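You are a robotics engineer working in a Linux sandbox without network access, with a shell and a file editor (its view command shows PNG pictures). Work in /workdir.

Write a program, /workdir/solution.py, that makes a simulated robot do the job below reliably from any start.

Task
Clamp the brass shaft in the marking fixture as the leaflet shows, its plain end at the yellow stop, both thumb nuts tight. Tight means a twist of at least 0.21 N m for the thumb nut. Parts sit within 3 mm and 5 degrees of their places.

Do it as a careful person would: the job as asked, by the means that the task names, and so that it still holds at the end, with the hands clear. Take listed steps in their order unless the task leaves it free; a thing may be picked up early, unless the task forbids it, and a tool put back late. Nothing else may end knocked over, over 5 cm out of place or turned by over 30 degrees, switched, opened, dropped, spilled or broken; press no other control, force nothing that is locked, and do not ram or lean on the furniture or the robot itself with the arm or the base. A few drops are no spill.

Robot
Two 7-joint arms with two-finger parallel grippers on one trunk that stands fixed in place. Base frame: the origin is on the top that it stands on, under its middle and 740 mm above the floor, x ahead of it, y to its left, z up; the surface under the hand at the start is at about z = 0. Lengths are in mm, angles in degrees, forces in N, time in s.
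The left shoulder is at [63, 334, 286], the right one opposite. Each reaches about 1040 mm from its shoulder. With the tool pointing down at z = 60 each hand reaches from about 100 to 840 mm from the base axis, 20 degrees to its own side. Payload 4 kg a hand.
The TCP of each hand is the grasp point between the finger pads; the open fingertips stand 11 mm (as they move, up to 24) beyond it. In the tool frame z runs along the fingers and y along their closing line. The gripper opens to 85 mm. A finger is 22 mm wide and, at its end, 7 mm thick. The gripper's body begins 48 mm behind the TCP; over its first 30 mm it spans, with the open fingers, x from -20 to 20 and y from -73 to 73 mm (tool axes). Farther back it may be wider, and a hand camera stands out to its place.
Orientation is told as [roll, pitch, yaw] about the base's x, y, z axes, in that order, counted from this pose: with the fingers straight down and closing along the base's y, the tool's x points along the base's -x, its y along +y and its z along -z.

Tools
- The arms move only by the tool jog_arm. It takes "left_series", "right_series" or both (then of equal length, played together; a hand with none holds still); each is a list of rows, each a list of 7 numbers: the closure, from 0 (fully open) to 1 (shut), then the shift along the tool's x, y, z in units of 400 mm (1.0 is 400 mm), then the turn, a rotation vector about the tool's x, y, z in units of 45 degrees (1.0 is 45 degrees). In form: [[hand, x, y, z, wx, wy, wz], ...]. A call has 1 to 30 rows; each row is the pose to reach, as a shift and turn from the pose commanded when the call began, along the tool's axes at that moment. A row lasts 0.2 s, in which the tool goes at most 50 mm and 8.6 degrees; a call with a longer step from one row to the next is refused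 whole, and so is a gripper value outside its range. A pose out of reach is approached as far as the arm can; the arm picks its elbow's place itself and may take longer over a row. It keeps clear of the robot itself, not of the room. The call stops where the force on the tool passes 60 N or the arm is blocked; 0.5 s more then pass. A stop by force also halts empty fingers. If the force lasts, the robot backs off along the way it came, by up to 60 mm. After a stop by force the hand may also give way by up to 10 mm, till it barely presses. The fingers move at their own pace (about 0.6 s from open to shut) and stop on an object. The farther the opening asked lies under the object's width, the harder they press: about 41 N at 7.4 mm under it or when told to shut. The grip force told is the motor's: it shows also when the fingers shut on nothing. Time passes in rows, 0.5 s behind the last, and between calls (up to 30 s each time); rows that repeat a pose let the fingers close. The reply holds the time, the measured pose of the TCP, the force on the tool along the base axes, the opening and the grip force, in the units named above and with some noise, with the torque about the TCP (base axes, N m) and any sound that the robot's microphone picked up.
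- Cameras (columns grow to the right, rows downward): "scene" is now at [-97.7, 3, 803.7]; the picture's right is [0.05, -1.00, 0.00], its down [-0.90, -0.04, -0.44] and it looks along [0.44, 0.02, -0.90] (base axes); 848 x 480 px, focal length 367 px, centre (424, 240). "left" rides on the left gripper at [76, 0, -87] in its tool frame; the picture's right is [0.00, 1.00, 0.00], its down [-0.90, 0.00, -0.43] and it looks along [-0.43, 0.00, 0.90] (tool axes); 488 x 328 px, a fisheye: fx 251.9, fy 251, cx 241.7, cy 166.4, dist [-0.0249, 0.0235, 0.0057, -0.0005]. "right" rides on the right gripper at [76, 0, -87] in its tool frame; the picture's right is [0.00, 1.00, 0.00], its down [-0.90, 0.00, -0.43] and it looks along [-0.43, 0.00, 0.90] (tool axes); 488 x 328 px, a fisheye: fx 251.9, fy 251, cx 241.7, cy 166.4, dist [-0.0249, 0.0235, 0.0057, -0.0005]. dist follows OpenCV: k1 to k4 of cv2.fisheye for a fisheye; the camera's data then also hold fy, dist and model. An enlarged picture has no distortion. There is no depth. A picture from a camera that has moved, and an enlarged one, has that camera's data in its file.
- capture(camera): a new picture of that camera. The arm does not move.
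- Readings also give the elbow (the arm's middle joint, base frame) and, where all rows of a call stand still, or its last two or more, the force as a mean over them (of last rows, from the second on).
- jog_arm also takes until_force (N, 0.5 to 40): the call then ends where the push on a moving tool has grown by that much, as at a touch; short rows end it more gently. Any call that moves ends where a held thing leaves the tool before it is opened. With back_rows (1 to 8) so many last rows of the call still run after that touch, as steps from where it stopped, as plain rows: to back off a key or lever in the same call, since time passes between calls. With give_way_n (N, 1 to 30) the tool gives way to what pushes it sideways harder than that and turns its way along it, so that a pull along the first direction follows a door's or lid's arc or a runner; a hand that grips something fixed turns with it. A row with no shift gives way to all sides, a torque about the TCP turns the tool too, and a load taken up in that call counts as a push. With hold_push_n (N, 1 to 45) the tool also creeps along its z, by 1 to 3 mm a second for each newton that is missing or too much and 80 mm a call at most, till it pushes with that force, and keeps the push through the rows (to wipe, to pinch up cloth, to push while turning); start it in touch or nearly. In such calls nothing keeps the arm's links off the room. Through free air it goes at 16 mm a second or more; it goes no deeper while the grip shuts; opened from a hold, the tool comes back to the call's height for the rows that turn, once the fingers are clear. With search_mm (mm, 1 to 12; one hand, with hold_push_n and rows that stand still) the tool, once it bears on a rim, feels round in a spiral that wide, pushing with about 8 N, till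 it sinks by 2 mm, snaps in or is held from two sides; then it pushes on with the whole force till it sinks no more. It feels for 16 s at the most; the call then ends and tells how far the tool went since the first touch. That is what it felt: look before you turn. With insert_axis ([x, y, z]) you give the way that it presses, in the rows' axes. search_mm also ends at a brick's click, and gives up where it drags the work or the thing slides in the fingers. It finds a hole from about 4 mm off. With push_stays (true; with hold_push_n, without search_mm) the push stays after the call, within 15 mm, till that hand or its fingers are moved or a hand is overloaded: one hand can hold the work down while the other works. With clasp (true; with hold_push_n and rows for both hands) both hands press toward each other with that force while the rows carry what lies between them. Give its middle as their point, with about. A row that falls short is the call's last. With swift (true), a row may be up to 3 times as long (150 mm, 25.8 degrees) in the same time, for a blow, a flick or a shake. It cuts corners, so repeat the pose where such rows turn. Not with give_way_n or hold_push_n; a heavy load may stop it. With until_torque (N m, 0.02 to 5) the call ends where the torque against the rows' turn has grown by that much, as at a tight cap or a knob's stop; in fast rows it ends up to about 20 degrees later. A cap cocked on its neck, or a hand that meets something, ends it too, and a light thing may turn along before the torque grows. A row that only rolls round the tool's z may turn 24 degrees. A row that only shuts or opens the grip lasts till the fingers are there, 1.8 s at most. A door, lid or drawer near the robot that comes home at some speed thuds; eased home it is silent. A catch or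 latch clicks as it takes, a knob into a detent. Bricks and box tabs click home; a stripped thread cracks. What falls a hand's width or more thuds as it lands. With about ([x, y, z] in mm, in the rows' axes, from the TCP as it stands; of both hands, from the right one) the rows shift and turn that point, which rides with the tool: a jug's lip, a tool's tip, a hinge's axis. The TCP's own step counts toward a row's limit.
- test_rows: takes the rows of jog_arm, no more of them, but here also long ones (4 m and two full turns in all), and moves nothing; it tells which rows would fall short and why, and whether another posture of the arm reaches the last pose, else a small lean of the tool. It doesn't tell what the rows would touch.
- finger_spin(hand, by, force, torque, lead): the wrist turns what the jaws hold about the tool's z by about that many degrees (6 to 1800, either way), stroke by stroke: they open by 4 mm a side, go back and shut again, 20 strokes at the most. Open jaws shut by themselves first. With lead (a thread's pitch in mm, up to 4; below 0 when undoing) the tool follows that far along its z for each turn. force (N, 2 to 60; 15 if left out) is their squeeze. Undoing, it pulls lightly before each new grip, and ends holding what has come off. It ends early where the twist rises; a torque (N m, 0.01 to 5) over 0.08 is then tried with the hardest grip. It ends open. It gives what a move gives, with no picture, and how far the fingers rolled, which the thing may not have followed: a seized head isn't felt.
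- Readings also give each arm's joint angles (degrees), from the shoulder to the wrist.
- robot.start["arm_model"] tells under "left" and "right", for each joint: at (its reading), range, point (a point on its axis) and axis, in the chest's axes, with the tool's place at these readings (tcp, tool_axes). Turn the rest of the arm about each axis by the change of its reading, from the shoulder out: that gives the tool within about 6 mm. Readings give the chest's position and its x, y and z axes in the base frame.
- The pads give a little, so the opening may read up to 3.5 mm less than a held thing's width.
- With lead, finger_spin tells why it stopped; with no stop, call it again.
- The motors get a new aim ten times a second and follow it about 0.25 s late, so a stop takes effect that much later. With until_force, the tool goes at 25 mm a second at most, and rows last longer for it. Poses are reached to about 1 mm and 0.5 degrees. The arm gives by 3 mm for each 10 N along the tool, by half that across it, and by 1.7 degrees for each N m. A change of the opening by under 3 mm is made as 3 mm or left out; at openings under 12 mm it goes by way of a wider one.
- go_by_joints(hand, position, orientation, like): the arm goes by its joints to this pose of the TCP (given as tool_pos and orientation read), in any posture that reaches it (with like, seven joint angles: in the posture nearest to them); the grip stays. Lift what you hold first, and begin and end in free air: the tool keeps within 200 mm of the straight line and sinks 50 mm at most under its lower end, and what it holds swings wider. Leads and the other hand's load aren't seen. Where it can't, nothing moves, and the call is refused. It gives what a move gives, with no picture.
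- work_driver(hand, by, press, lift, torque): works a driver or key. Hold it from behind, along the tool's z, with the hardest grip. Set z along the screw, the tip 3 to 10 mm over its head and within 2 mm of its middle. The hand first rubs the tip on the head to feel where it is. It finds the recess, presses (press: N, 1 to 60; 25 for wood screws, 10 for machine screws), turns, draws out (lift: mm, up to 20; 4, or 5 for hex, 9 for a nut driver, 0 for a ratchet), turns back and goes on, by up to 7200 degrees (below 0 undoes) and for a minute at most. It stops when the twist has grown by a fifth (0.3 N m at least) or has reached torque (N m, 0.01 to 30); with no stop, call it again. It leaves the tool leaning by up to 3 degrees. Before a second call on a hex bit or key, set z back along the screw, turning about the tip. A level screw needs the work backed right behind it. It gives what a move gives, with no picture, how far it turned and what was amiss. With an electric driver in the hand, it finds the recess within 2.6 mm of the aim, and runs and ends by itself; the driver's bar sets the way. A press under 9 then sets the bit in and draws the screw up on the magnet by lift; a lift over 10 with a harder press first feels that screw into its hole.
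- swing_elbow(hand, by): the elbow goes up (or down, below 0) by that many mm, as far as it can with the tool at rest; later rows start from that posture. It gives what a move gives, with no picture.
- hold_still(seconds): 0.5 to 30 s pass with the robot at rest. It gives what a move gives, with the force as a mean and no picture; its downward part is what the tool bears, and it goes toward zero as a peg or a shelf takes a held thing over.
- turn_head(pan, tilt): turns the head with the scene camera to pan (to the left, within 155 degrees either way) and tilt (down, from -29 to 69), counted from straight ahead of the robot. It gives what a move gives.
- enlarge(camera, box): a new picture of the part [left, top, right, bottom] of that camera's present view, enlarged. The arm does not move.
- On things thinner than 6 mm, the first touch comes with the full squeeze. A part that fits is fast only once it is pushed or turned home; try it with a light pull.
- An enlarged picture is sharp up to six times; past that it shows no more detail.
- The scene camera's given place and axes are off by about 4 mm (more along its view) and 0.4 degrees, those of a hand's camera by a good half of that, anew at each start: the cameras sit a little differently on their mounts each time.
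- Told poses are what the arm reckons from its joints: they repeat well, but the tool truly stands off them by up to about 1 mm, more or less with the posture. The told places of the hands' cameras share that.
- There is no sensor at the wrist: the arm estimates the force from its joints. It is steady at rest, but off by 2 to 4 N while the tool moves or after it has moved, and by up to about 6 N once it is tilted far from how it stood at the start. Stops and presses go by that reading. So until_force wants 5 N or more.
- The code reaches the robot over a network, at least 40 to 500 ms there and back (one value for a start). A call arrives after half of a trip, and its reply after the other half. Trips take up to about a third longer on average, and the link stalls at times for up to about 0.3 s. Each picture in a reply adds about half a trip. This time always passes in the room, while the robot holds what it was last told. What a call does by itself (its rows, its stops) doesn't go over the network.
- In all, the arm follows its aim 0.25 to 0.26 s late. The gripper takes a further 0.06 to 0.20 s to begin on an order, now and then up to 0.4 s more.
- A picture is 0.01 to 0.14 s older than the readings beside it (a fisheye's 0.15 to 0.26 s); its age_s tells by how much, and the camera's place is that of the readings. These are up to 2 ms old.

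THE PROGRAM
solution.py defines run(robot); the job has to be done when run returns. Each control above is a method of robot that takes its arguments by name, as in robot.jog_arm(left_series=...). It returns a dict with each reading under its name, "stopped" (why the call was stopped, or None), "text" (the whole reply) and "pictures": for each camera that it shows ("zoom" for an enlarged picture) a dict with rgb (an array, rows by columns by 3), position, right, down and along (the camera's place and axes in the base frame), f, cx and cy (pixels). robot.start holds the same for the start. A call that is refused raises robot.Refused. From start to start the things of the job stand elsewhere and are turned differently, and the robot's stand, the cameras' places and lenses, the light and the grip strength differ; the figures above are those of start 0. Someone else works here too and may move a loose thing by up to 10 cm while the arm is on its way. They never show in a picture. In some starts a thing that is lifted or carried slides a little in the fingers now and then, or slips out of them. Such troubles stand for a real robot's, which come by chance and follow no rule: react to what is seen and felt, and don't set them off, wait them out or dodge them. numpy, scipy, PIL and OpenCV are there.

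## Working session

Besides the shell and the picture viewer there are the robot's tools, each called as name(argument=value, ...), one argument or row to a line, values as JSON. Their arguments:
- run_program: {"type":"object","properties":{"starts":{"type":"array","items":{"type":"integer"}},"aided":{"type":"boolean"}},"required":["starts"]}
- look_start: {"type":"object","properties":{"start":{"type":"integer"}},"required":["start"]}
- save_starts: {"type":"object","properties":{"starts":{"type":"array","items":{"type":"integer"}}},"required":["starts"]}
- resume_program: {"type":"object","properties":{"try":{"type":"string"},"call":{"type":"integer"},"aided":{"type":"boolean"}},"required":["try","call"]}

Start 0 reads:
clock: 0.0
left_tool_pos: [485.0, 397.7, 343.4]
left_orientation: [0.0, -0.1, -0.1]
left_ft_force: [0.0, 0.0, 0.0]
left_torque: [0.0, 0.0, 0.0]
left_grip_width: 85.1
left_grip_force: 0.2
left_joint angles: [37.2, 28.1, 75.8, 82.1, -27.2, 90.3, -143.3]
left_elbow: [229.1, 214.9, 653.9]
right_tool_pos: [376.0, 15.0, 360.9]
right_orientation: [0.0, 0.0, -0.1]
right_ft_force: [0.0, 0.0, 0.0]
right_torque: [0.0, 0.0, 0.0]
right_grip_width: 85.1
right_grip_force: 0.0
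right_joint angles: [48.2, 21.4, 1.3, 69.9, -0.5, 88.8, 133.0]
right_elbow: [166.1, -218.9, 678.1]
chest position: [0.0, 0.0, 285.8]
chest axes: [[1.0, -0.0004, 0.0], [0.0004, 1.0, 0.0], [0.0, 0.0, 1.0]]
head pan, tilt: [2.7, 64.1]
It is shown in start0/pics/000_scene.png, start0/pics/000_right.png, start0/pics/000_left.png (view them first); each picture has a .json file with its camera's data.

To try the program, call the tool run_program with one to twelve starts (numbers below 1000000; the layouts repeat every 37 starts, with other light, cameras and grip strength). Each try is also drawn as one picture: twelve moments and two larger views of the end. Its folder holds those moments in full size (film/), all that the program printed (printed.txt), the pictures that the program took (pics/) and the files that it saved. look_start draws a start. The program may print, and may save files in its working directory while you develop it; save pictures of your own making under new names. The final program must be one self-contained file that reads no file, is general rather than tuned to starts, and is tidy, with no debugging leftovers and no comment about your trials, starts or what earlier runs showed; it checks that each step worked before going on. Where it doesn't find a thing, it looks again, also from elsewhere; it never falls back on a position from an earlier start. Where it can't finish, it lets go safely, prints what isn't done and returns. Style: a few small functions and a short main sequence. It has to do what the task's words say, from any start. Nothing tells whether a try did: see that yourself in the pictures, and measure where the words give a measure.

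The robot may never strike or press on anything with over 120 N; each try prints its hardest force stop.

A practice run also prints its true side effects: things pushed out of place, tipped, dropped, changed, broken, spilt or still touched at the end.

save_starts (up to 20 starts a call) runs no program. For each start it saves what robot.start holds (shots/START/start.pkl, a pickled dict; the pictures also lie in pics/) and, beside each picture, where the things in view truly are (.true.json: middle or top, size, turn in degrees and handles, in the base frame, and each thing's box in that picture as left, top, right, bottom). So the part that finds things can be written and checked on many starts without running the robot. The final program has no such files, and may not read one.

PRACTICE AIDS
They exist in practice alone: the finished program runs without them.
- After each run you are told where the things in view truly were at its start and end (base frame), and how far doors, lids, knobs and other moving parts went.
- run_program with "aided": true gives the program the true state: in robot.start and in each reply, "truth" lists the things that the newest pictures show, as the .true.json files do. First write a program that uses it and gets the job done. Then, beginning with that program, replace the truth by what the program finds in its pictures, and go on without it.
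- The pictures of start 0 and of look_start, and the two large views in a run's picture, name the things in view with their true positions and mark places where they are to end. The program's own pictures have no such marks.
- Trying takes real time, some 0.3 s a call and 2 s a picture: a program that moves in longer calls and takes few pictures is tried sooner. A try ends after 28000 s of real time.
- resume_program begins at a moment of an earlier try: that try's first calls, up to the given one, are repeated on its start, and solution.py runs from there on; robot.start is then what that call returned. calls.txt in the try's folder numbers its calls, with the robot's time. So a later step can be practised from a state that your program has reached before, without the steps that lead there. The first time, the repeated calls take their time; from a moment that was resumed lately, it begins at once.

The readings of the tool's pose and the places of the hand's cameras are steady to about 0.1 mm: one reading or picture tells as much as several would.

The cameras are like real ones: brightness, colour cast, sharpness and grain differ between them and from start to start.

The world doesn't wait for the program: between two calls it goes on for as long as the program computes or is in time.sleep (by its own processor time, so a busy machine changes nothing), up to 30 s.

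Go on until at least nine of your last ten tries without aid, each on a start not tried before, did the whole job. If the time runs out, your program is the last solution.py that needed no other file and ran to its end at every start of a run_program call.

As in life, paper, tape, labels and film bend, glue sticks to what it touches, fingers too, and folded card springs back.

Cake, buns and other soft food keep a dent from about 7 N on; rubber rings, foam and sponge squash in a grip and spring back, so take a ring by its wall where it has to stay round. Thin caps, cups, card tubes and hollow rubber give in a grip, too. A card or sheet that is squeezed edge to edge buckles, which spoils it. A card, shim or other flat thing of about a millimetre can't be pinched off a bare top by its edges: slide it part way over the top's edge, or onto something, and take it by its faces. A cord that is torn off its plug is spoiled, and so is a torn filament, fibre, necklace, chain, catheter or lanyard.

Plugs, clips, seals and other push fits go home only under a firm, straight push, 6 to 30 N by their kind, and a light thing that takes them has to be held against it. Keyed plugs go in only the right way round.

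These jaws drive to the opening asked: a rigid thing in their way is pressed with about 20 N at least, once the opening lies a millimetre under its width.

```bash
cd /workdir; ls -laR . | head -50; cat start0/pics/*.json
```

```text
.:
total 16
drwxr-xr-x  4 agent agent 4096 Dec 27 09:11 .
drwxr-xr-x 22 root  root  4096 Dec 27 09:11 ..
drwxr-xr-x  2 agent agent 4096 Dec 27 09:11 pics
drwxr-xr-x  3 agent agent 4096 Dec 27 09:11 start0

./pics:
total 8
drwxr-xr-x 2 agent agent 4096 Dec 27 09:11 .
drwxr-xr-x 4 agent agent 4096 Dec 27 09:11 ..

./start0:
total 12
drwxr-xr-x 3 agent agent 4096 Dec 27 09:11 .
drwxr-xr-x 4 agent agent 4096 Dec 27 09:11 ..
drwxr-xr-x 2 agent agent 4096 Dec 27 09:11 pics

./start0/pics:
total 1048
drwxr-xr-x 2 agent agent   4096 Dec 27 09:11 .
drwxr-xr-x 3 agent agent   4096 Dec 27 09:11 ..
-rw-r--r-- 1 agent agent    271 Jan  1  1970 000_left.json
-rw-r--r-- 1 agent agent 224804 Jan  1  1970 000_left.png
-rw-r--r-- 1 agent agent    270 Jan  1  1970 000_right.json
-rw-r--r-- 1 agent agent 224100 Jan  1  1970 000_right.png
-rw-r--r-- 1 agent agent    193 Jan  1  1970 000_scene.json
-rw-r--r-- 1 agent agent 601887 Jan  1  1970 000_scene.png
{"position": [408.2, 397.9, 431.3], "right": [0.0016, 1.0, -0.0002], "down": [0.9031, -0.0013, 0.4294], "along": [0.4294, -0.0009, -0.9031], "f": 251.9, "cx": 241.7, "cy": 166.4, "fy": 251.0, "dist": [-0.0249, 0.0235, 0.0057, -0.0005], "model": "fisheye", "age_s": 0.245}{"position": [301.2, 14.8, 448.0], "right": [0.0021, 1.0, -0.0014], "down": [0.9037, -0.0013, 0.4281], "along": [0.4281, -0.0022, -0.9037], "f": 251.9, "cx": 241.7, "cy": 166.4, "fy": 251.0, "dist": [-0.0249, 0.0235, 0.0057, -0.0005], "model": "fisheye", "age_s": 0.178}{"position": [-97.7, 3.0, 803.7], "right": [0.0474, -0.9989, 0.0], "down": [-0.8983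, -0.0426, -0.4373], "along": [0.4368, 0.0207, -0.8993], "f": 366.8, "cx": 424.0, "cy": 240.0, "age_s": 0.035}
```

View /workdir/start0/pics/000_scene.png

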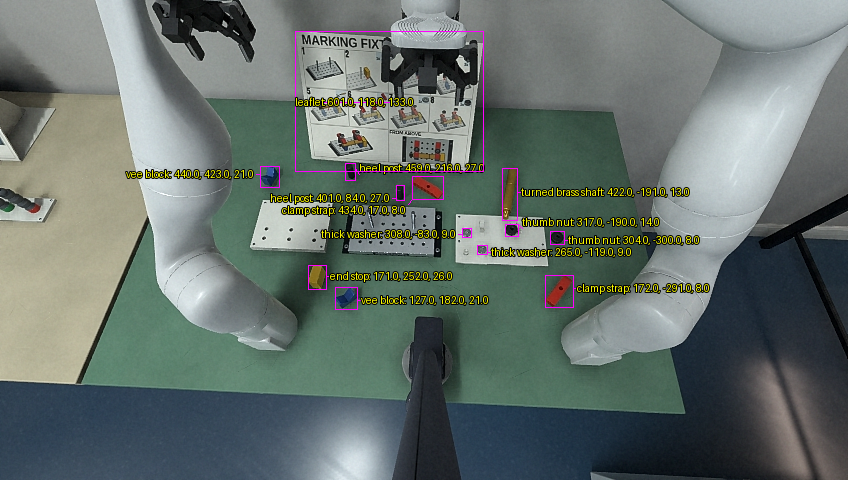

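View /workdir/start0/pics/000_right.png

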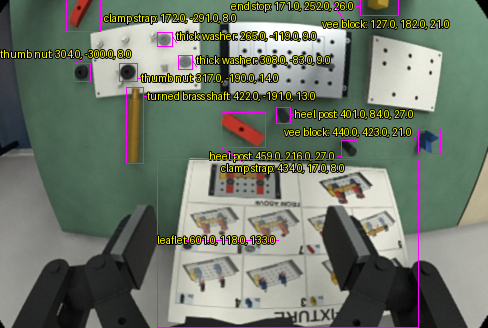

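View /workdir/start0/pics/000_left.png

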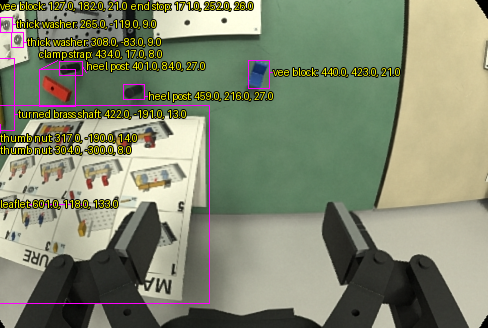

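save_starts(
  starts=[0,1,2,3,4,5,6,7,8,9,10,11,12,13,14,15,16,17,18,19],
)

```text
shots/0: start.pkl, pics/000_scene.true.json, pics/000_right.true.json, pics/000_left.true.json
shots/1: start.pkl, pics/000_scene.true.json, pics/000_right.true.json, pics/000_left.true.json
shots/2: start.pkl, pics/000_scene.true.json, pics/000_right.true.json, pics/000_left.true.json
shots/3: start.pkl, pics/000_scene.true.json, pics/000_right.true.json, pics/000_left.true.json
shots/4: start.pkl, pics/000_scene.true.json, pics/000_right.true.json, pics/000_left.true.json
shots/5: start.pkl, pics/000_scene.true.json, pics/000_right.true.json, pics/000_left.true.json
shots/6: start.pkl, pics/000_scene.true.json, pics/000_right.true.json, pics/000_left.true.json
shots/7: start.pkl, pics/000_scene.true.json, pics/000_right.true.json, pics/000_left.true.json
shots/8: start.pkl, pics/000_scene.true.json, pics/000_right.true.json, pics/000_left.true.json
shots/9: start.pkl, pics/000_scene.true.json, pics/000_right.true.json, pics/000_left.true.json
shots/10: start.pkl, pics/000_scene.true.json, pics/000_right.true.json, pics/000_left.true.json
shots/11: start.pkl, pics/000_scene.true.json, pics/000_right.true.json, pics/000_left.true.json
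shots/12: start.pkl, pics/000_scene.true.json, pics/000_right.true.json, pics/000_left.true.json
shots/13: start.pkl, pics/000_scene.true.json, pics/000_right.true.json, pics/000_left.true.json
shots/14: start.pkl, pics/000_scene.true.json, pics/000_right.true.json, pics/000_left.true.json
shots/15: start.pkl, pics/000_scene.true.json, pics/000_right.true.json, pics/000_left.true.json
shots/16: start.pkl, pics/000_scene.true.json, pics/000_right.true.json, pics/000_left.true.json
shots/17: start.pkl, pics/000_scene.true.json, pics/000_right.true.json, pics/000_left.true.json
shots/18: start.pkl, pics/000_scene.true.json, pics/000_right.true.json, pics/000_left.true.json
shots/19: start.pkl, pics/000_scene.true.json, pics/000_right.true.json, pics/000_left.true.json
```

```bash
cd /workdir; nproc; free -g; python3 -c "import sys, cv2, scipy, numpy; print(sys.version, cv2.__version__, scipy.__version__, numpy.__version__)"; pip list 2>/dev/null | head -50
```

```text
2
               total        used        free      shared  buff/cache   available
Mem:               3           0           3           0           0           3
Swap:              0           0           0
3.13.15 (main, Aug  5 2026, 12:25:43) [GCC 15.3.0] 4.12.0 1.16.1 2.3.5
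```

```bash
cd /workdir; cat shots/0/pics/000_scene.true.json; echo; python3 -c "
import pickle
s=pickle.load(open('shots/0/start.pkl','rb'))
for k,v in s.items():
    if k=='pictures':
        for c,p in v.items(): print(c,{a:(b if a!='rgb' else b.shape) for a,b in p.items()})
    else: print(k,v)
"; ls shots/0/pics
```

```text
{"time_s": 0.0, "things": [{"name": "end stop", "centre": [171.0, 252.0, 26.0], "size": [20.0, 40.0, 51.0], "yaw": -96.0, "tilt": 0, "foot_top_z": [0.0, 51.0], "box": [308, 265, 326, 289]}, {"name": "turned brass shaft", "centre": [422.0, -191.0, 13.0], "size": [148.0, 24.0, 24.0], "yaw": -11.0, "tilt": 1, "foot_top_z": [0.0, 26.0], "box": [502, 168, 517, 220]}, {"name": "vee block", "centre": [440.0, 423.0, 21.0], "size": [20.0, 40.0, 41.0], "yaw": -107.0, "tilt": 0, "foot_top_z": [0.0, 41.0], "box": [260, 166, 279, 187]}, {"name": "heel post", "centre": [401.0, 84.0, 27.0], "size": [18.0, 18.0, 54.0], "yaw": 159.0, "tilt": 0, "foot_top_z": [0.0, 54.0], "box": [396, 185, 404, 200]}, {"name": "clamp strap", "centre": [172.0, -291.0, 8.0], "size": [22.0, 81.0, 15.0], "yaw": 52.0, "tilt": 0, "foot_top_z": [0.0, 15.0], "box": [545, 275, 573, 307]}, {"name": "thick washer", "centre": [308.0, -83.0, 9.0], "size": [22.0, 22.0, 5.0], "yaw": -80.0, "tilt": 0, "foot_top_z": [6.0, 11.0], "box": [462, 228, 471, 237]}, {"name": "vee block", "centre": [127.0, 182.0, 21.0], "size": [20.0, 40.0, 41.0], "yaw": -139.0, "tilt": 0, "foot_top_z": [0.0, 41.0], "box": [335, 287, 357, 309]}, {"name": "heel post", "centre": [459.0, 216.0, 27.0], "size": [18.0, 18.0, 54.0], "yaw": 153.0, "tilt": 0, "foot_top_z": [0.0, 54.0], "box": [345, 163, 355, 180]}, {"name": "clamp strap", "centre": [434.0, 17.0, 8.0], "size": [22.0, 81.0, 15.0], "yaw": -33.0, "tilt": 0, "foot_top_z":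 [0.0, 15.0], "box": [412, 176, 443, 199]}, {"name": "thick washer", "centre": [265.0, -119.0, 9.0], "size": [22.0, 22.0, 5.0], "yaw": -88.0, "tilt": 0, "foot_top_z": [6.0, 11.0], "box": [477, 245, 487, 254]}, {"name": "thumb nut", "centre": [317.0, -190.0, 14.0], "size": [28.0, 28.0, 15.0], "yaw": 104.0, "tilt": 0, "foot_top_z": [6.0, 21.0], "box": [505, 224, 518, 236]}, {"name": "thumb nut", "centre": [304.0, -300.0, 8.0], "size": [28.0, 28.0, 15.0], "yaw": -134.0, "tilt": 0, "foot_top_z": [0.0, 15.0], "box": [550, 231, 564, 244]}, {"name": "leaflet", "centre": [601.0, 118.0, 133.0], "size": [420.0, 193.0, 265.0], "yaw": -93.0, "tilt": 0, "foot_top_z": [0.0, 265.0], "box": [295, 31, 483, 171]}]}
stopped None
text clock: 0.0
left_tool_pos: [485.0, 397.7, 343.4]
left_orientation: [0.0, -0.1, -0.1]
left_ft_force: [0.0, 0.0, 0.0]
left_torque: [0.0, 0.0, 0.0]
left_grip_width: 85.1
left_grip_force: 0.2
left_joint angles: [37.2, 28.1, 75.8, 82.1, -27.2, 90.3, -143.3]
left_elbow: [229.1, 214.9, 653.9]
right_tool_pos: [376.0, 15.0, 360.9]
right_orientation: [0.0, 0.0, -0.1]
right_ft_force: [0.0, 0.0, 0.0]
right_torque: [0.0, 0.0, 0.0]
right_grip_width: 85.1
right_grip_force: 0.0
right_joint angles: [48.2, 21.4, 1.3, 69.9, -0.5, 88.8, 133.0]
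right_elbow: [166.1, -218.9, 678.1]
chest position: [0.0, 0.0, 285.8]
chest axes: [[1.0, -0.0004, 0.0], [0.0004, 1.0, 0.0], [0.0, 0.0, 1.0]]
head pan, tilt: [2.7, 64.1]
clock 0.0
left_tool_pos [485.0, 397.7, 343.4]
left_orientation [0.0, -0.1, -0.1]
left_ft_force [0.0, 0.0, 0.0]
left_torque [0.0, 0.0, 0.0]
left_grip_width 85.1
left_grip_force 0.2
left_joint angles [37.2, 28.1, 75.8, 82.1, -27.2, 90.3, -143.3]
left_elbow [229.1, 214.9, 653.9]
right_tool_pos [376.0, 15.0, 360.9]
right_orientation [0.0, 0.0, -0.1]
right_ft_force [0.0, 0.0, 0.0]
right_torque [0.0, 0.0, 0.0]
right_grip_width 85.1
right_grip_force 0.0
right_joint angles [48.2, 21.4, 1.3, 69.9, -0.5, 88.8, 133.0]
right_elbow [166.1, -218.9, 678.1]
chest position [0.0, 0.0, 285.8]
chest axes [[1.0, -0.0004, 0.0], [0.0004, 1.0, 0.0], [0.0, 0.0, 1.0]]
head pan, tilt [2.7, 64.1]
scene {'position': array([-97.7,   3. , 803.7]), 'right': array([ 0.0474, -0.9989,  0.    ]), 'down': array([-0.8983, -0.0426, -0.4373]), 'along': array([ 0.4368,  0.0207, -0.8993]), 'f': 366.8, 'cx': 424.0, 'cy': 240.0, 'age_s': 0.035, 'rgb': (480, 848, 3)}
right {'position': array([301.2,  14.8, 448. ]), 'right': array([ 0.0021,  1.    , -0.0014]), 'down': array([ 0.9037, -0.0013,  0.4281]), 'along': array([ 0.4281, -0.0022, -0.9037]), 'f': 251.9, 'cx': 241.7, 'cy': 166.4, 'fy': 251.0, 'dist': array([-0.0249,  0.0235,  0.0057, -0.0005]), 'model': 'fisheye', 'age_s': 0.178, 'rgb': (328, 488, 3)}
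left {'position': array([408.2, 397.9, 431.3]), 'right': array([ 1.6e-03,  1.0e+00, -2.0e-04]), 'down': array([ 0.9031, -0.0013,  0.4294]), 'along': array([ 4.294e-01, -9.000e-04, -9.031e-01]), 'f': 251.9, 'cx': 241.7, 'cy': 166.4, 'fy': 251.0, 'dist': array([-0.0249,  0.0235,  0.0057, -0.0005]), 'model': 'fisheye', 'age_s': 0.245, 'rgb': (328, 488, 3)}
arm_model {'left': {'at': [37.19, 28.14, 75.82, 82.12, -27.22, 90.28, -143.34], 'range': [[-175.0, 175.0], [-126.0, 126.0], [-175.0, 175.0], [2.0, 145.0], [-175.0, 175.0], [-117.0, 117.0], [-175.0, 175.0]], 'point': [[60.0, 330.0, -128.3], [63.2, 334.3, 0.0], [146.1, 279.4, 185.6], [228.6, 214.9, 368.2], [399.2, 334.7, 366.6], [484.3, 397.7, 367.3], [484.7, 397.7, 199.8]], 'axis': [[0.0, 0.0, -1.0], [0.6045, 0.7966, 0.0], [0.3756, -0.2851, 0.8818], [-0.5329, 0.712, 0.4572], [0.8025, 0.5966, 0.0064], [-0.5966, 0.8026, -0.0003], [0.0014, 0.0007, -1.0]], 'slides': [False, False, False, False, False, False, False], 'tcp': [484.9, 397.8, 57.8], 'tool_axes': [[-1.0, 0.0006, -0.0014], [0.0006, 1.0, 0.0007], [0.0014, 0.0007, -1.0]]}, 'right': {'at': [48.18, 21.4, 1.3, 69.87, -0.46, 88.75, 132.99], 'range': [[-175.0, 175.0], [-126.0, 126.0], [-175.0, 175.0], [2.0, 145.0], [-175.0, 175.0], [-117.0, 117.0], [-175.0, 175.0]], 'point': [[60.0, -330.0, -128.3], [64.0, -333.6, 0.0], [119.9, -280.6, 195.9], [166.5, -219.1, 391.7], [304.0, -62.4, 387.1], [376.2, 15.1, 384.7], [376.0, 15.2, 217.2]], 'axis': [[0.0, 0.0, 1.0], [-0.7452, 0.6668, 0.0], [-0.2433, -0.2719, -0.931], [-0.731, 0.6823, -0.0082], [-0.6823, -0.7307, 0.0222], [-0.7309, 0.6825, -0.0001], [0.0002, 0.0004, 1.0]], 'slides': [False, False, False, False, False, False, False], 'tcp': [376.0, 15.1, 75.2], 'tool_axes': [[-1.0, 0.0009, 0.0002], [0.0009, 1.0, -0.0004], [-0.0002,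 -0.0004, -1.0]]}}
000_left.json
000_left.png
000_left.true.json
000_right.json
000_right.png
000_right.true.json
000_scene.json
000_scene.png
000_scene.true.json
```

```bash
cd /workdir; mkdir -p dev; cat > dev/montage.py <<'E'
import sys,cv2,numpy as np
def montage(files,out,cols=2,scale=1.0,crop=None):
    ims=[]
    for f in files:
        im=cv2.imread(f) if isinstance(f,str) else f
        if crop: im=im[crop[1]:crop[3],crop[0]:crop[2]]
        im=cv2.resize(im,None,fx=scale,fy=scale,interpolation=cv2.INTER_CUBIC if scale>1 else cv2.INTER_AREA)
        if isinstance(f,str): cv2.putText(im,f[-34:],(2,12),0,0.4,(0,255,255),1)
        ims.append(im)
    h=max(i.shape[0] for i in ims); w=max(i.shape[1] for i in ims)
    rows=(len(ims)+cols-1)//cols
    M=np.zeros((rows*h,cols*w,3),np.uint8)
    for k,i in enumerate(ims): M[k//cols*h:k//cols*h+i.shape[0],k%cols*w:k%cols*w+i.shape[1]]=i
    cv2.imwrite(out,M)
if __name__=='__main__':
    montage(sys.argv[4:],sys.argv[1],int(sys.argv[2]),float(sys.argv[3]))
E
python3 dev/montage.py /tmp/m1.png 2 1 shots/{1,2,3,4,5,6}/pics/000_scene.png; python3 dev/montage.py /tmp/m2.png 2 1 shots/{7,8,9,10,11,12}/pics/000_scene.png
```

```text
(no output)
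```

View /tmp/m1.png

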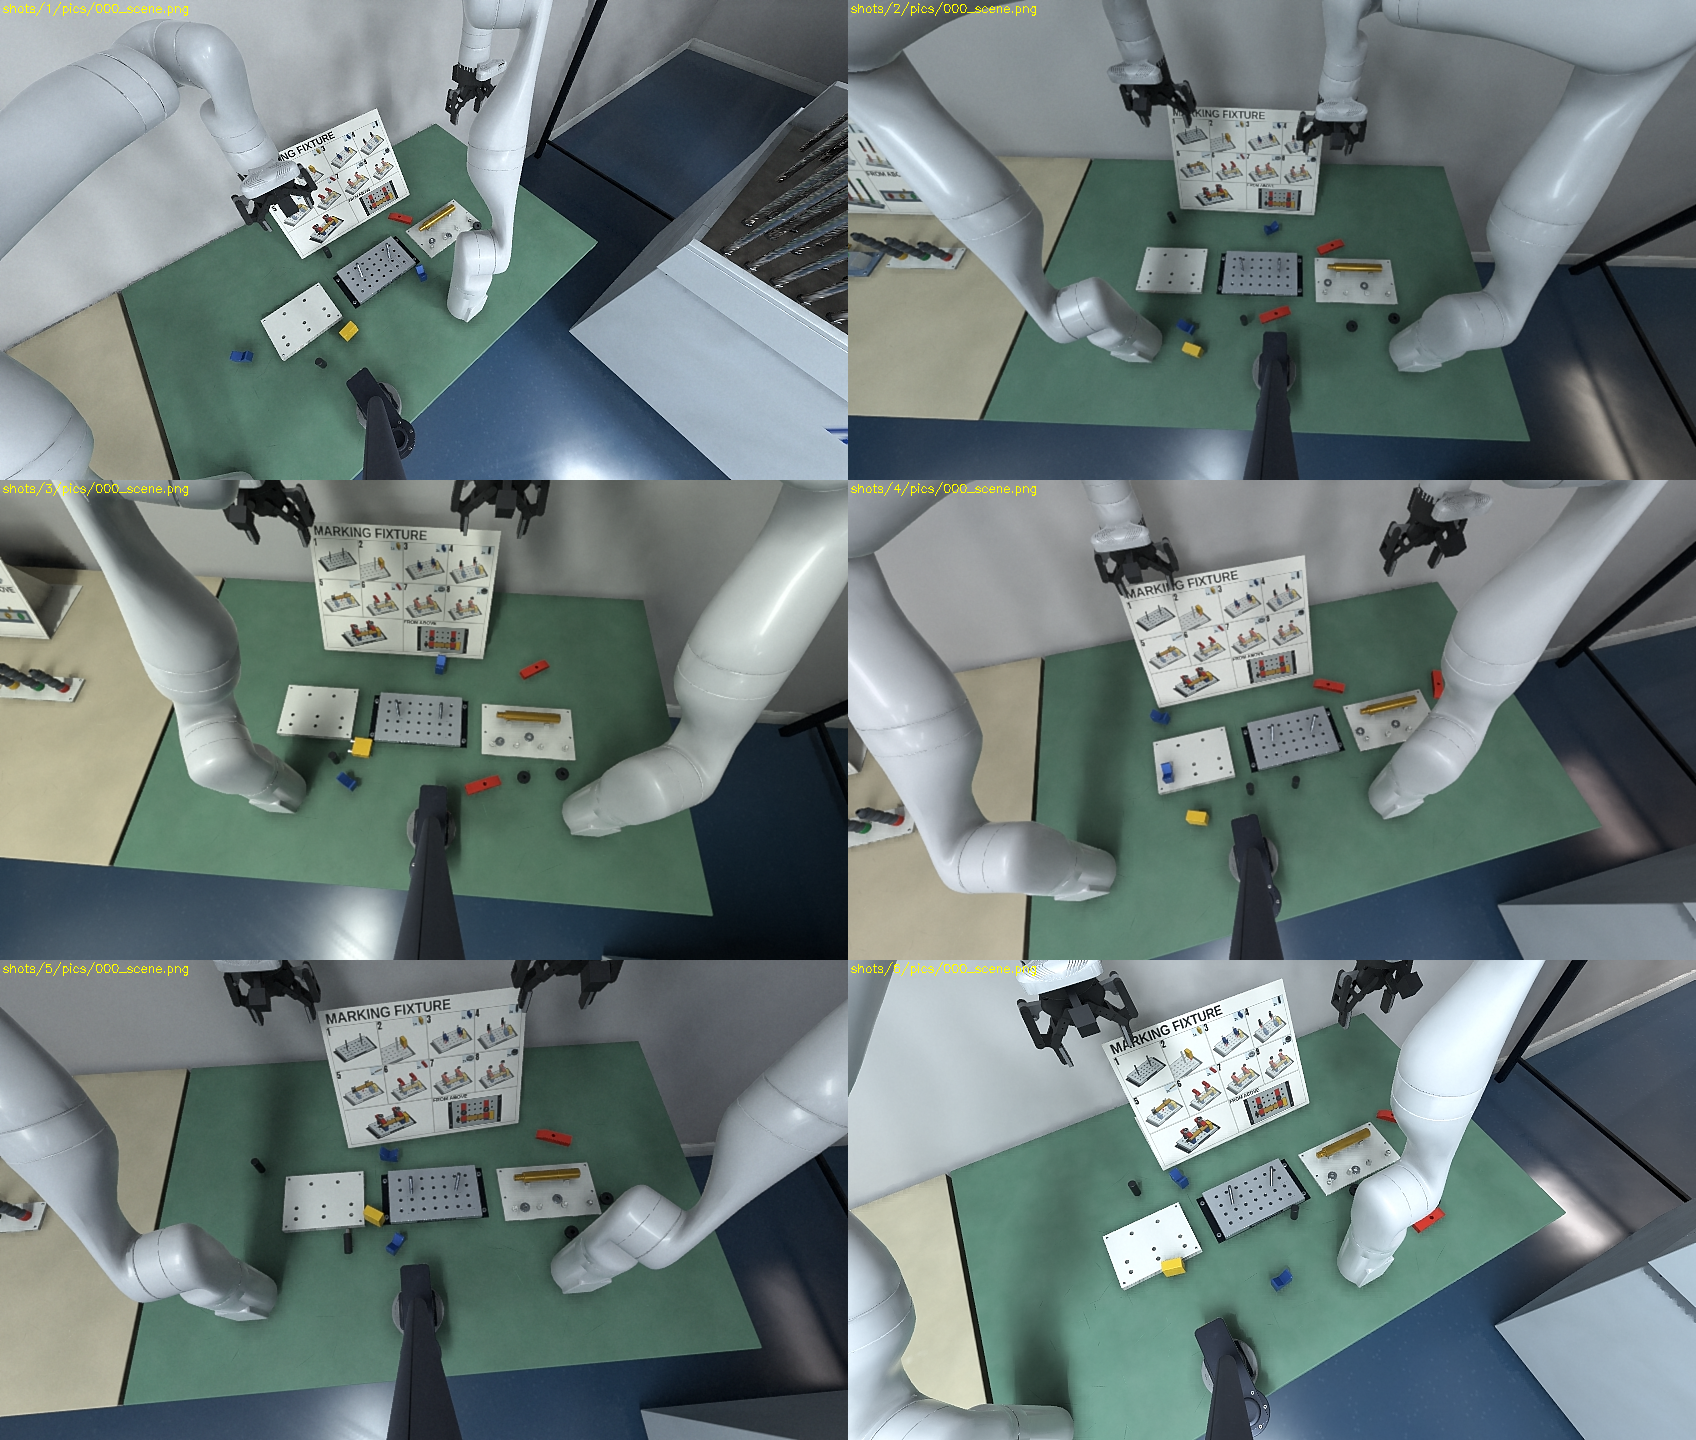

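View /tmp/m2.png

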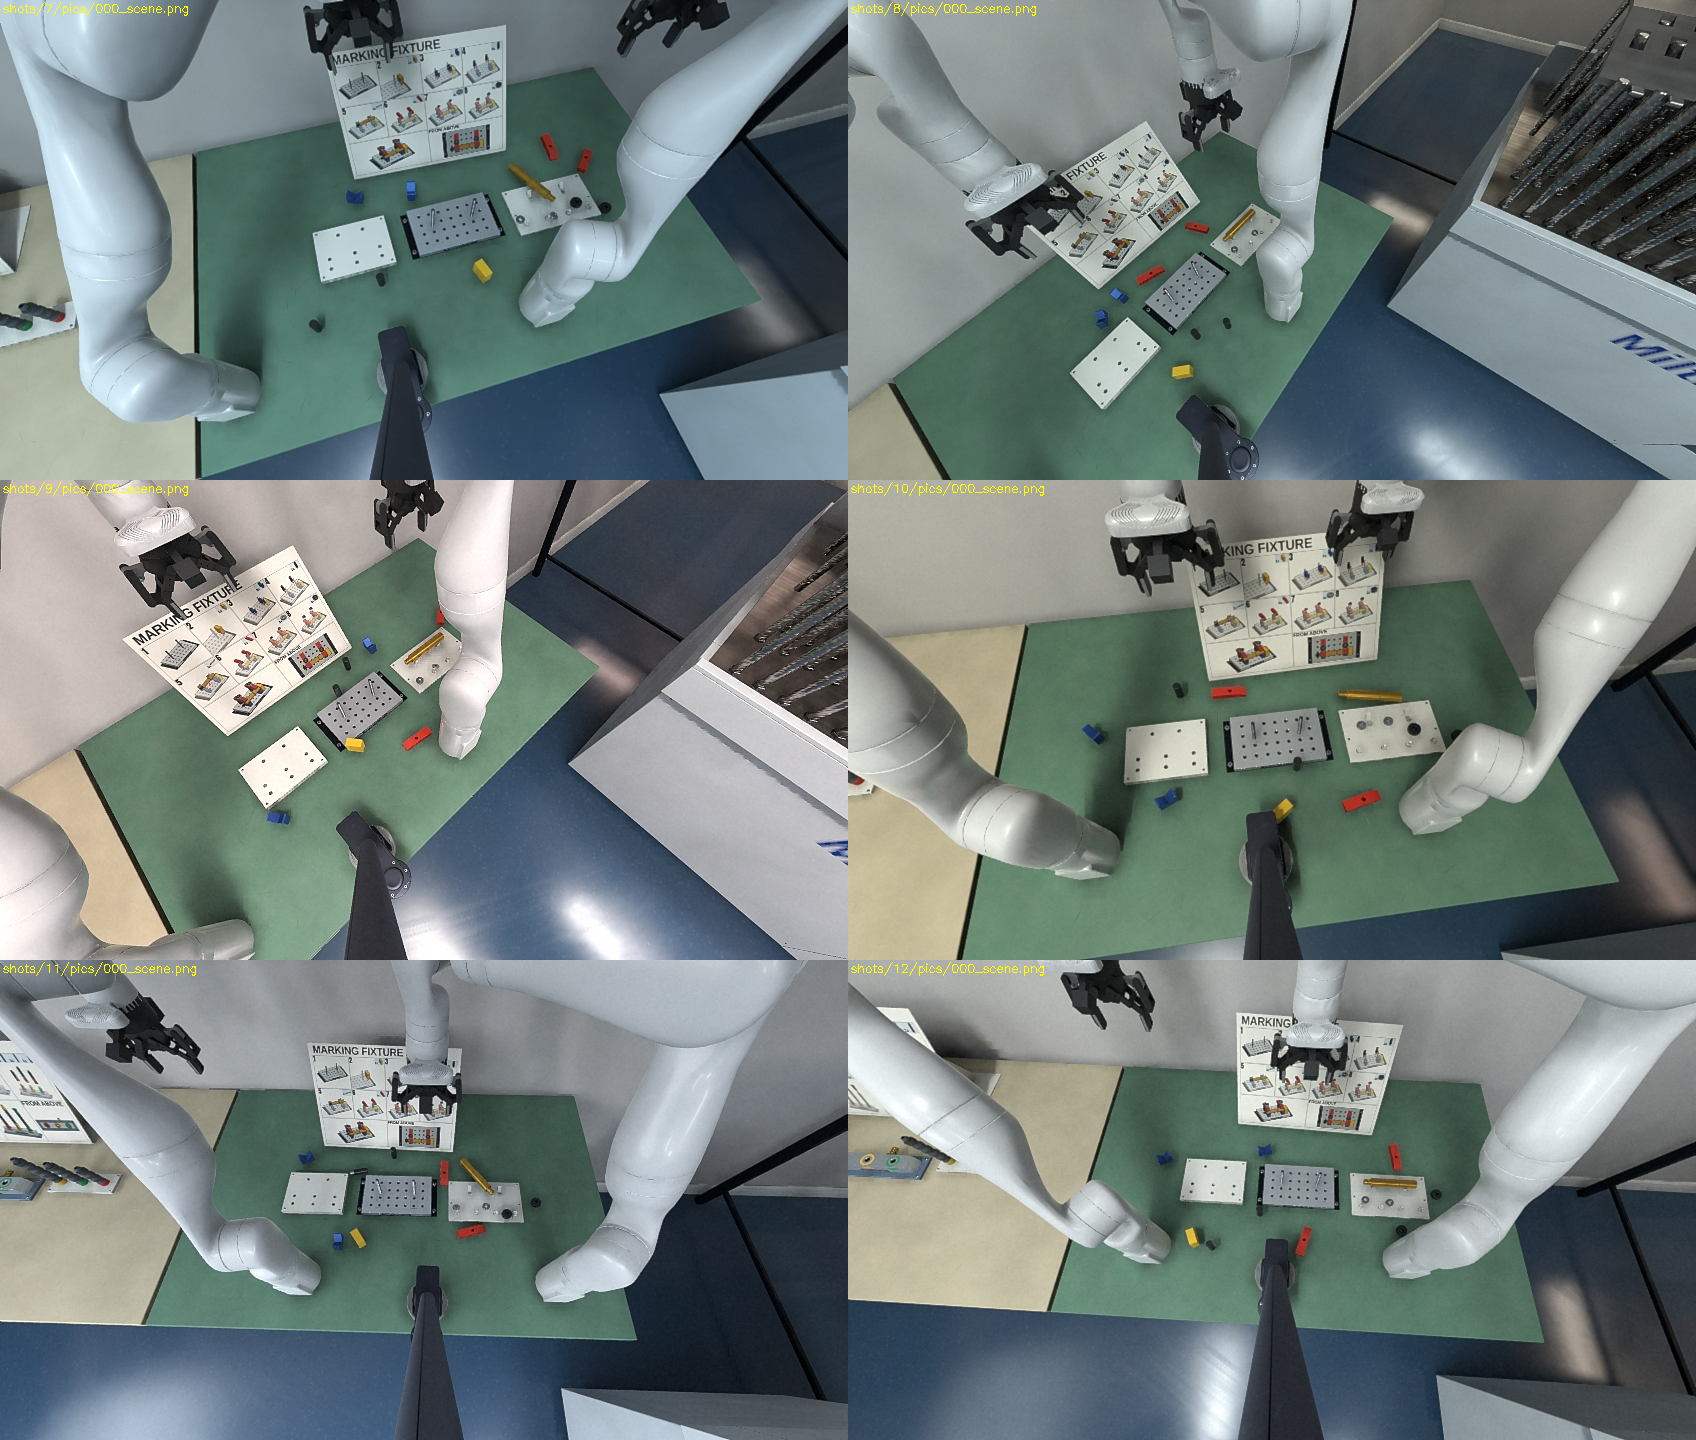

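save_starts(
  starts=[20,21,22,23,24,25,26,27,28,29,30,31,32,33,34,35,36],
)

```text
shots/20: start.pkl, pics/000_scene.true.json, pics/000_right.true.json, pics/000_left.true.json
shots/21: start.pkl, pics/000_scene.true.json, pics/000_right.true.json, pics/000_left.true.json
shots/22: start.pkl, pics/000_scene.true.json, pics/000_right.true.json, pics/000_left.true.json
shots/23: start.pkl, pics/000_scene.true.json, pics/000_right.true.json, pics/000_left.true.json
shots/24: start.pkl, pics/000_scene.true.json, pics/000_right.true.json, pics/000_left.true.json
shots/25: start.pkl, pics/000_scene.true.json, pics/000_right.true.json, pics/000_left.true.json
shots/26: start.pkl, pics/000_scene.true.json, pics/000_right.true.json, pics/000_left.true.json
shots/27: start.pkl, pics/000_scene.true.json, pics/000_right.true.json, pics/000_left.true.json
shots/28: start.pkl, pics/000_scene.true.json, pics/000_right.true.json, pics/000_left.true.json
shots/29: start.pkl, pics/000_scene.true.json, pics/000_right.true.json, pics/000_left.true.json
shots/30: start.pkl, pics/000_scene.true.json, pics/000_right.true.json, pics/000_left.true.json
shots/31: start.pkl, pics/000_scene.true.json, pics/000_right.true.json, pics/000_left.true.json
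shots/32: start.pkl, pics/000_scene.true.json, pics/000_right.true.json, pics/000_left.true.json
shots/33: start.pkl, pics/000_scene.true.json, pics/000_right.true.json, pics/000_left.true.json
shots/34: start.pkl, pics/000_scene.true.json, pics/000_right.true.json, pics/000_left.true.json
shots/35: start.pkl, pics/000_scene.true.json, pics/000_right.true.json, pics/000_left.true.json
shots/36: start.pkl, pics/000_scene.true.json, pics/000_right.true.json, pics/000_left.true.json
```

look_start(
  start=3,
)

```text
clock: 0.0
left_tool_pos: [448.2, 308.6, 343.3]
left_orientation: [0.2, -0.1, 0.0]
left_ft_force: [0.0, 0.0, 0.0]
left_torque: [0.0, 0.0, 0.0]
left_grip_width: 85.2
left_grip_force: 0.0
left_joint angles: [58.1, 21.2, 78.5, 89.6, -20.7, 86.1, -159.1]
left_elbow: [152.0, 201.1, 675.9]
right_tool_pos: [454.4, -69.9, 377.9]
right_orientation: [0.0, 0.0, 0.0]
right_ft_force: [0.0, 0.0, 0.0]
right_torque: [0.0, 0.0, 0.0]
right_grip_width: 85.2
right_grip_force: 0.1
right_joint angles: [24.1, 23.0, -15.4, 65.4, 5.9, 92.4, 142.0]
right_elbow: [211.1, -268.8, 673.9]
chest position: [-0.0, -0.0, 285.8]
chest axes: [[1.0, -0.0004, 0.0], [0.0004, 1.0, 0.0], [0.0, 0.0, 1.0]]
head pan, tilt: [4.3, 66.4]
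pictures: runs/003_start3/pics/000_scene.png, runs/003_start3/pics/000_right.png, runs/003_start3/pics/000_left.png
```

```bash
cd /workdir; cat > dev/lst.py <<'E'
import json,sys,pickle
for s in range(37):
    things={}
    for c in ('scene','left','right'):
        for t in json.load(open(f'shots/{s}/pics/000_{c}.true.json'))['things']:
            things[(t['name'],tuple(t['centre']))]=t
    out=[]
    for k,t in sorted(things.items()):
        n=t['name'].split()[-1]
        c=t['centre']
        out.append(f"{n}({c[0]:.0f},{c[1]:.0f},{c[2]:.0f} y{t['yaw']:.0f}"+(f" T{t['tilt']}" if t['tilt']>0 else '')+")")
    print(s,len(things),' '.join(out))
E
python3 dev/lst.py
```

```text
0 13 strap(172,-291,8 y52) strap(434,17,8 y-33) stop(171,252,26 y-96) post(401,84,27 y159) post(459,216,27 y153) leaflet(601,118,133 y-93) washer(265,-119,9 y-88) washer(308,-83,9 y-80) nut(304,-300,8 y-134) nut(317,-190,14 y104) shaft(422,-191,13 y-11 T1) block(127,182,21 y-139) block(440,423,21 y-107)
1 13 strap(101,-423,8 y-69) strap(412,-376,8 y122) stop(190,-40,26 y-169) post(167,55,27 y107) post(434,-118,27 y123) leaflet(576,-260,133 y-91) washer(253,-452,13 y-94 T27) washer(273,-398,9 y-90) nut(156,-438,8 y165) nut(222,-549,11 y31 T29) shaft(325,-463,23 y-90) block(201,-293,21 y74) block(310,199,21 y-39)
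2 13 strap(141,1,8 y21) strap(347,-156,8 y25) stop(41,196,26 y163) post(116,79,27 y117) post(418,319,27 y-126) leaflet(561,96,133 y-92) washer(227,-239,9 y-73) washer(233,-140,9 y-102) nut(116,-195,8 y82) nut(141,-307,8 y-171 T180) shaft(275,-213,23 y-90) block(96,223,21 y-25) block(393,20,21 y-150)
3 13 strap(106,-111,8 y22) strap(420,-242,8 y33) stop(174,177,10 y-45 T90) post(88,410,27 y162) post(137,226,27 y2) leaflet(539,103,133 y-90) washer(213,-149,9 y-91) washer(229,-218,9 y-99) nut(130,-201,8 y-15) nut(144,-288,8 y-135) shaft(275,-213,23 y-90) block(87,190,21 y-32) block(404,3,21 y-97)
4 13 strap(311,-575,8 y-111) strap(378,-292,8 y151) stop(112,98,26 y-21) post(136,-128,27 y167) post(146,-26,27 y-113) leaflet(522,-53,133 y-90) washer(227,-418,9 y-104) washer(230,-324,9 y-86) nut(121,-432,8 y118) nut(122,-488,8 y126) shaft(275,-413,23 y-90) block(230,150,26 y-90) block(383,152,21 y-29)
5 13 strap(108,-487,8 y4) strap(383,-358,8 y158) stop(204,79,26 y146) post(160,139,9 y93 T90) post(347,336,27 y-135) leaflet(510,-63,133 y-85) washer(207,-255,9 y-88) washer(222,-331,9 y-100) nut(141,-344,8 y31) nut(213,-441,8 y-16) shaft(275,-313,23 y-90) block(140,37,21 y52) block(356,40,21 y167)
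6 13 strap(66,-525,8 y5) strap(343,-633,8 y132) stop(228,18,26 y-15) post(217,-262,27 y179) post(444,25,27 y69) leaflet(580,-257,133 y-88) washer(254,-454,9 y-85) washer(267,-397,9 y-91) nut(97,-561,8 y-139) nut(207,-422,8 y-76) shaft(325,-463,23 y-90) block(99,-163,21 y-173) block(424,-74,21 y108)
7 13 strap(395,-611,8 y49) strap(461,-538,8 y-95) stop(160,-227,26 y-73) post(141,151,27 y-172) post(203,-3,27 y-117) leaflet(594,-215,133 y-93) washer(255,-452,13 y-83 T27) washer(270,-371,9 y-86) nut(242,-588,8 y-7) nut(274,-521,14 y-172) shaft(359,-438,18 y23 T7) block(416,-131,21 y-104) block(439,8,21 y160)
8 13 strap(427,-173,8 y-16) strap(440,-381,8 y110) stop(145,-41,26 y-44) post(137,-194,27 y-11) post(184,-124,27 y-97) leaflet(610,-261,133 y-90) washer(271,-478,9 y-102) washer(283,-389,9 y-104) nut(158,-454,8 y-115) nut(183,-593,8 y-83) shaft(325,-463,23 y-90) block(419,-4,21 y56) block(434,-73,21 y98)
9 13 strap(132,-257,8 y174) strap(397,-606,8 y42) stop(219,-124,26 y129) post(378,-187,27 y102) post(432,-260,27 y-3) leaflet(582,-104,133 y-89) washer(255,-381,18 y-90) washer(261,-450,13 y-79 T29) nut(208,-518,14 y-90 T90) nut(211,-573,8 y-166) shaft(325,-463,23 y-90) block(199,116,21 y130) block(443,-352,21 y-92)
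10 13 strap(94,-211,8 y13) strap(391,41,8 y-2) stop(88,-43,26 y-144) post(182,-88,27 y156) post(396,157,27 y56) leaflet(532,-120,133 y-89) washer(264,-250,9 y-82) washer(267,-313,9 y-94) nut(210,-458,8 y-29) nut(236,-363,14 y-34) shaft(337,-285,12 y-101) block(143,186,21 y27) block(311,346,21 y135)
11 13 strap(198,-121,8 y16) strap(387,-44,8 y-92) stop(161,191,26 y126) post(385,221,9 y-167 T90) post(442,115,27 y-144) leaflet(573,134,133 y-92) washer(269,-79,13 y-70 T28) washer(276,-167,9 y-89) nut(250,-223,14 y149) nut(292,-314,8 y41) shaft(371,-144,17 y35 T6) block(152,246,21 y92) block(423,387,21 y-153)
12 13 strap(96,-73,8 y73) strap(370,-344,8 y-84) stop(82,220,26 y-65) post(64,170,27 y89) post(165,51,27 y-84) leaflet(551,-73,133 y-92) washer(221,-314,9 y-92) washer(226,-246,9 y-86) nut(141,-339,8 y-23) nut(254,-449,8 y-109) shaft(275,-313,23 y-90) block(316,341,21 y-149) block(360,50,21 y14)
13 13 strap(180,-555,8 y-27) strap(287,-599,8 y-109) stop(227,-100,26 y12) post(230,-167,27 y113) post(413,-13,27 y-133) leaflet(562,-170,133 y-94) washer(255,-381,18 y-90) washer(303,-403,9 y-86) nut(212,-443,8 y-14) nut(239,-513,14 y-148) shaft(296,-336,12 y-1 T19) block(88,-63,21 y31) block(410,181,21 y-64)
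14 13 strap(149,-323,8 y0) strap(415,-520,8 y-89) stop(223,90,28 y-90 T9) post(126,-30,27 y-64) post(411,-207,27 y142) leaflet(577,-196,133 y-100) washer(251,-419,9 y-92) washer(255,-381,18 y-90) nut(201,-526,8 y-114) nut(293,-606,8 y153) shaft(353,-434,18 y-145 T7) block(356,211,21 y-145) block(428,103,21 y86)
15 13 strap(369,-155,8 y-5) strap(447,-242,8 y-110) stop(126,7,26 y-165) post(122,89,27 y93) post(169,-90,27 y111) leaflet(508,75,133 y-91) washer(205,-187,18 y-90) washer(214,-149,9 y-94) nut(123,-217,8 y-150) nut(141,-300,8 y-172) shaft(275,-213,23 y-90) block(16,211,21 y70) block(372,339,21 y-154)
16 13 strap(-12,-219,8 y37) strap(335,-168,8 y-128) stop(76,248,26 y-171) post(299,14,9 y91 T90) post(366,347,27 y100) leaflet(496,-28,133 y-91) washer(154,-264,9 y-90) washer(180,-182,9 y-92) nut(15,-196,8 y-18) nut(115,-434,8 y121) shaft(225,-263,23 y-90) block(94,-100,21 y-32) block(296,114,21 y-161)
17 13 strap(313,-439,8 y87) strap(439,-304,8 y176) stop(144,276,26 y-51) post(126,-10,27 y-59) post(348,92,27 y123) leaflet(529,-19,133 y-87) washer(232,-285,9 y-82) washer(234,-236,9 y-79) nut(140,-259,8 y-118) nut(225,-333,14 y57) shaft(275,-313,23 y-90) block(147,154,21 y-25) block(372,157,21 y-26)
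18 13 strap(171,-102,8 y-155) strap(432,-198,8 y-103) stop(200,189,26 y-28) post(338,242,27 y90) post(485,394,27 y137) leaflet(503,79,133 y-86) washer(267,-96,9 y-78) washer(281,-169,9 y-81) nut(213,-221,8 y47) nut(253,-335,8 y-123) shaft(292,-269,18 y0) block(158,351,21 y99) block(491,334,21 y-39)
19 13 strap(155,-585,8 y-161) strap(175,-472,8 y69) stop(200,81,26 y-25) post(145,-58,27 y90) post(416,-268,27 y-91) leaflet(591,-238,133 y-93) washer(255,-437,18 y-90) washer(269,-397,9 y-94) nut(286,-478,14 y-2) nut(347,-489,14 y35) shaft(380,-393,17 y12 T83) block(430,-201,21 y-8) block(441,23,21 y-17)
20 13 strap(367,-394,8 y-133) strap(468,-283,8 y74) stop(165,136,10 y-154 T90) post(52,84,27 y53) post(64,187,27 y26) leaflet(533,22,133 y-87) washer(205,-237,18 y-90) washer(213,-197,9 y-91) nut(161,-236,8 y-36) nut(231,-325,14 y77) shaft(295,-188,18 y110 T23) block(227,410,21 y-95) block(384,16,21 y-93)
21 13 strap(376,-132,8 y-59) strap(385,-237,8 y-21) stop(360,38,26 y113) post(73,79,27 y98) post(161,192,9 y-86 T90) leaflet(531,-79,133 y-90) washer(197,-245,13 y-104 T27) washer(227,-315,9 y-88) nut(347,-387,8 y104 T180) nut(395,-211,23 y-165) shaft(376,-333,13 y-2 T1) block(41,127,21 y77) block(436,190,21 y62)
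22 13 strap(386,-297,8 y-3) strap(532,-209,8 y-60) stop(176,37,26 y-43) post(425,60,27 y138) post(432,249,27 y157) leaflet(603,93,133 y-87) washer(259,-153,13 y-88 T26) washer(284,-79,9 y-65) nut(170,-114,8 y103) nut(205,-281,8 y-127) shaft(326,-223,22 y95 T5) block(158,232,21 y-3) block(414,3,21 y-153)
23 13 strap(430,-258,8 y-20) strap(435,-562,8 y18) stop(206,5,10 y-146 T90) post(113,-116,27 y-176) post(325,-314,31 y-4) leaflet(598,-204,133 y-94) washer(302,-386,9 y-84) washer(304,-472,9 y-89) nut(178,-483,8 y149) nut(294,-590,8 y21) shaft(355,-502,18 y79 T8) block(444,-176,21 y0) block(444,-94,21 y-157)
24 13 strap(124,-580,8 y-39) strap(433,-530,8 y72) stop(153,-149,10 y-57 T90) post(352,217,27 y10) post(396,-138,27 y-144) leaflet(541,-229,133 y-87) washer(197,-405,9 y-84) washer(245,-344,9 y-81) nut(121,-418,8 y143) nut(157,-486,14 y85 T90) shaft(229,-290,12 y-176 T73) block(383,-207,21 y115) block(390,26,21 y-68)
25 13 strap(125,-438,8 y-125) strap(419,-465,8 y57) stop(213,21,10 y86 T90) post(293,-280,34 y174) post(428,-38,27 y158) leaflet(598,-309,133 y-92) washer(272,-458,9 y-95) washer(277,-384,9 y-78) nut(159,-403,8 y87) nut(180,-571,8 y-37) shaft(325,-463,23 y-90) block(197,169,21 y79) block(414,-357,21 y-38)
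26 13 strap(158,-547,8 y0) strap(364,-371,8 y73) stop(44,-92,26 y-80) post(130,-59,27 y103) post(178,91,27 y-153) leaflet(547,-114,133 y-95) washer(211,-347,9 y-84) washer(216,-396,13 y-116 T29) nut(108,-448,8 y176) nut(186,-495,15 y-149 T14) shaft(275,-413,23 y-90) block(372,-222,21 y132) block(395,13,21 y-72)
27 13 strap(171,59,8 y-166) strap(458,12,8 y1) stop(206,337,10 y-50 T90) post(152,377,27 y-132) post(259,567,27 y104) leaflet(599,218,133 y-88) washer(261,-77,9 y-89) washer(275,12,9 y-52) nut(167,-193,8 y53) nut(284,-195,14 y-180 T90) shaft(440,-174,12 y-119 T92) block(435,445,21 y29) block(450,216,21 y-176)
28 13 strap(345,-331,8 y-53) strap(353,-232,8 y79) stop(168,280,26 y-60) post(53,133,27 y80) post(419,341,27 y8) leaflet(535,6,133 y-97) washer(221,-224,9 y-80) washer(226,-136,9 y-91) nut(114,-266,8 y94) nut(151,-382,8 y-83) shaft(275,-213,23 y-90) block(159,410,21 y-6) block(376,159,21 y127)
29 13 strap(170,-583,8 y104) strap(413,-518,8 y-55) stop(155,-131,26 y-19) post(198,-23,27 y136) post(460,44,27 y-143) leaflet(589,-203,133 y-89) washer(277,-479,9 y-66) washer(282,-393,9 y-95) nut(156,-499,8 y-150) nut(180,-516,8 y-170 T180) shaft(325,-463,23 y-90) block(413,-138,21 y30) block(421,-260,21 y96)
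30 13 strap(54,-222,8 y-167) strap(459,-258,8 y84) stop(379,184,26 y145) post(256,-89,12 y-138 T81) post(397,7,27 y125) leaflet(547,94,133 y-95) washer(230,-134,9 y-63) washer(274,-240,9 y-88) nut(273,-320,14 y-130) nut(333,-253,8 y145) shaft(380,-190,15 y179 T8) block(63,96,21 y-18) block(138,346,21 y31)
31 13 strap(372,-620,8 y117) strap(554,-440,8 y55) stop(199,-203,26 y82) post(114,-80,27 y101) post(165,158,27 y122) leaflet(606,-173,133 y-90) washer(243,-397,9 y-89) washer(278,-482,9 y-107) nut(169,-557,8 y10) nut(192,-474,8 y-126) shaft(303,-372,22 y-101 T8) block(426,-45,21 y24) block(450,-158,21 y153)
32 13 strap(68,-564,8 y-146) strap(155,-416,8 y-22) stop(211,59,10 y154 T90) post(147,-173,27 y62) post(448,-81,27 y-102) leaflet(547,-334,133 y-93) washer(275,-376,9 y-86) washer(282,-435,9 y-93) nut(239,-645,8 y171) nut(275,-518,14 y-123) shaft(325,-463,23 y-90) block(310,178,21 y-112) block(442,-3,21 y-160)
33 13 strap(422,116,8 y42) strap(425,196,8 y101) stop(208,244,10 y-144 T90) post(162,363,27 y-143) post(208,325,27 y57) leaflet(599,199,133 y-85) washer(291,-53,9 y-115) washer(307,23,9 y-96) nut(192,-125,8 y-144) nut(209,-231,8 y14) shaft(316,-280,12 y149 T53) block(159,580,21 y2) block(405,325,21 y-75)
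34 13 strap(-23,-222,8 y-29) strap(439,-382,8 y-103) stop(134,118,26 y-68) post(104,261,27 y-138) post(301,-172,31 y139) leaflet(507,5,133 y-88) washer(210,-301,13 y-85 T28) washer(224,-235,9 y-107) nut(134,-271,8 y-95) nut(162,-394,8 y160) shaft(275,-313,23 y-90) block(216,337,21 y124) block(350,-182,21 y-29)
35 13 strap(302,-230,8 y102) strap(323,-89,8 y-66) stop(160,232,26 y-118) post(19,262,27 y-113) post(88,225,27 y100) leaflet(502,81,133 y-90) washer(150,-101,9 y-104) washer(177,-190,9 y-111) nut(66,-192,8 y-128) nut(89,-265,8 y43 T180) shaft(225,-163,23 y-90) block(161,473,21 y110) block(331,149,21 y151)
36 13 strap(429,-599,8 y-94) strap(514,-547,8 y-1) stop(196,-270,26 y132) post(159,-181,27 y-3) post(441,12,27 y-36) leaflet(584,-263,133 y-85) washer(262,-458,9 y-68) washer(276,-397,9 y-90) nut(164,-488,8 y7) nut(258,-583,8 y112 T6) shaft(325,-463,23 y-90) block(187,209,21 y4) block(428,-110,21 y67)
```

```bash
cd /workdir; cat > solution.py <<'E'
import time, inspect
def run(robot):
    print([m for m in dir(robot) if not m.startswith('_')])
    t=time.time()
    for box in ([308,40,505,185],[315,58,410,105],[405,58,500,108],[318,100,410,140],[405,100,500,142],[325,135,405,180],[402,138,490,182],[365,200,475,275],[475,215,585,290],[270,195,380,320]):
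        r=robot.enlarge(camera='scene',box=box)
        p=r['pictures']['zoom']
        print({k:(v if k!='rgb' else v.shape) for k,v in p.items()}, r['clock'] if 'clock' in r else None, time.time()-t)
    print(r['text'])
    r=robot.jog_arm(left_series=[[0,0,0,-0.02,0,0,0]])
    print(r['text'], r.keys(), r['pictures'].keys(), time.time()-t)
    r=robot.enlarge(camera='left',box=[100,50,300,200])
    p=r['pictures']['zoom']
    print({k:(v if k!='rgb' else v.shape) for k,v in p.items()}, r['clock'] if 'clock' in r else None, time.time()-t)
    print(r['text'])
E
```

```text
(no output)
```

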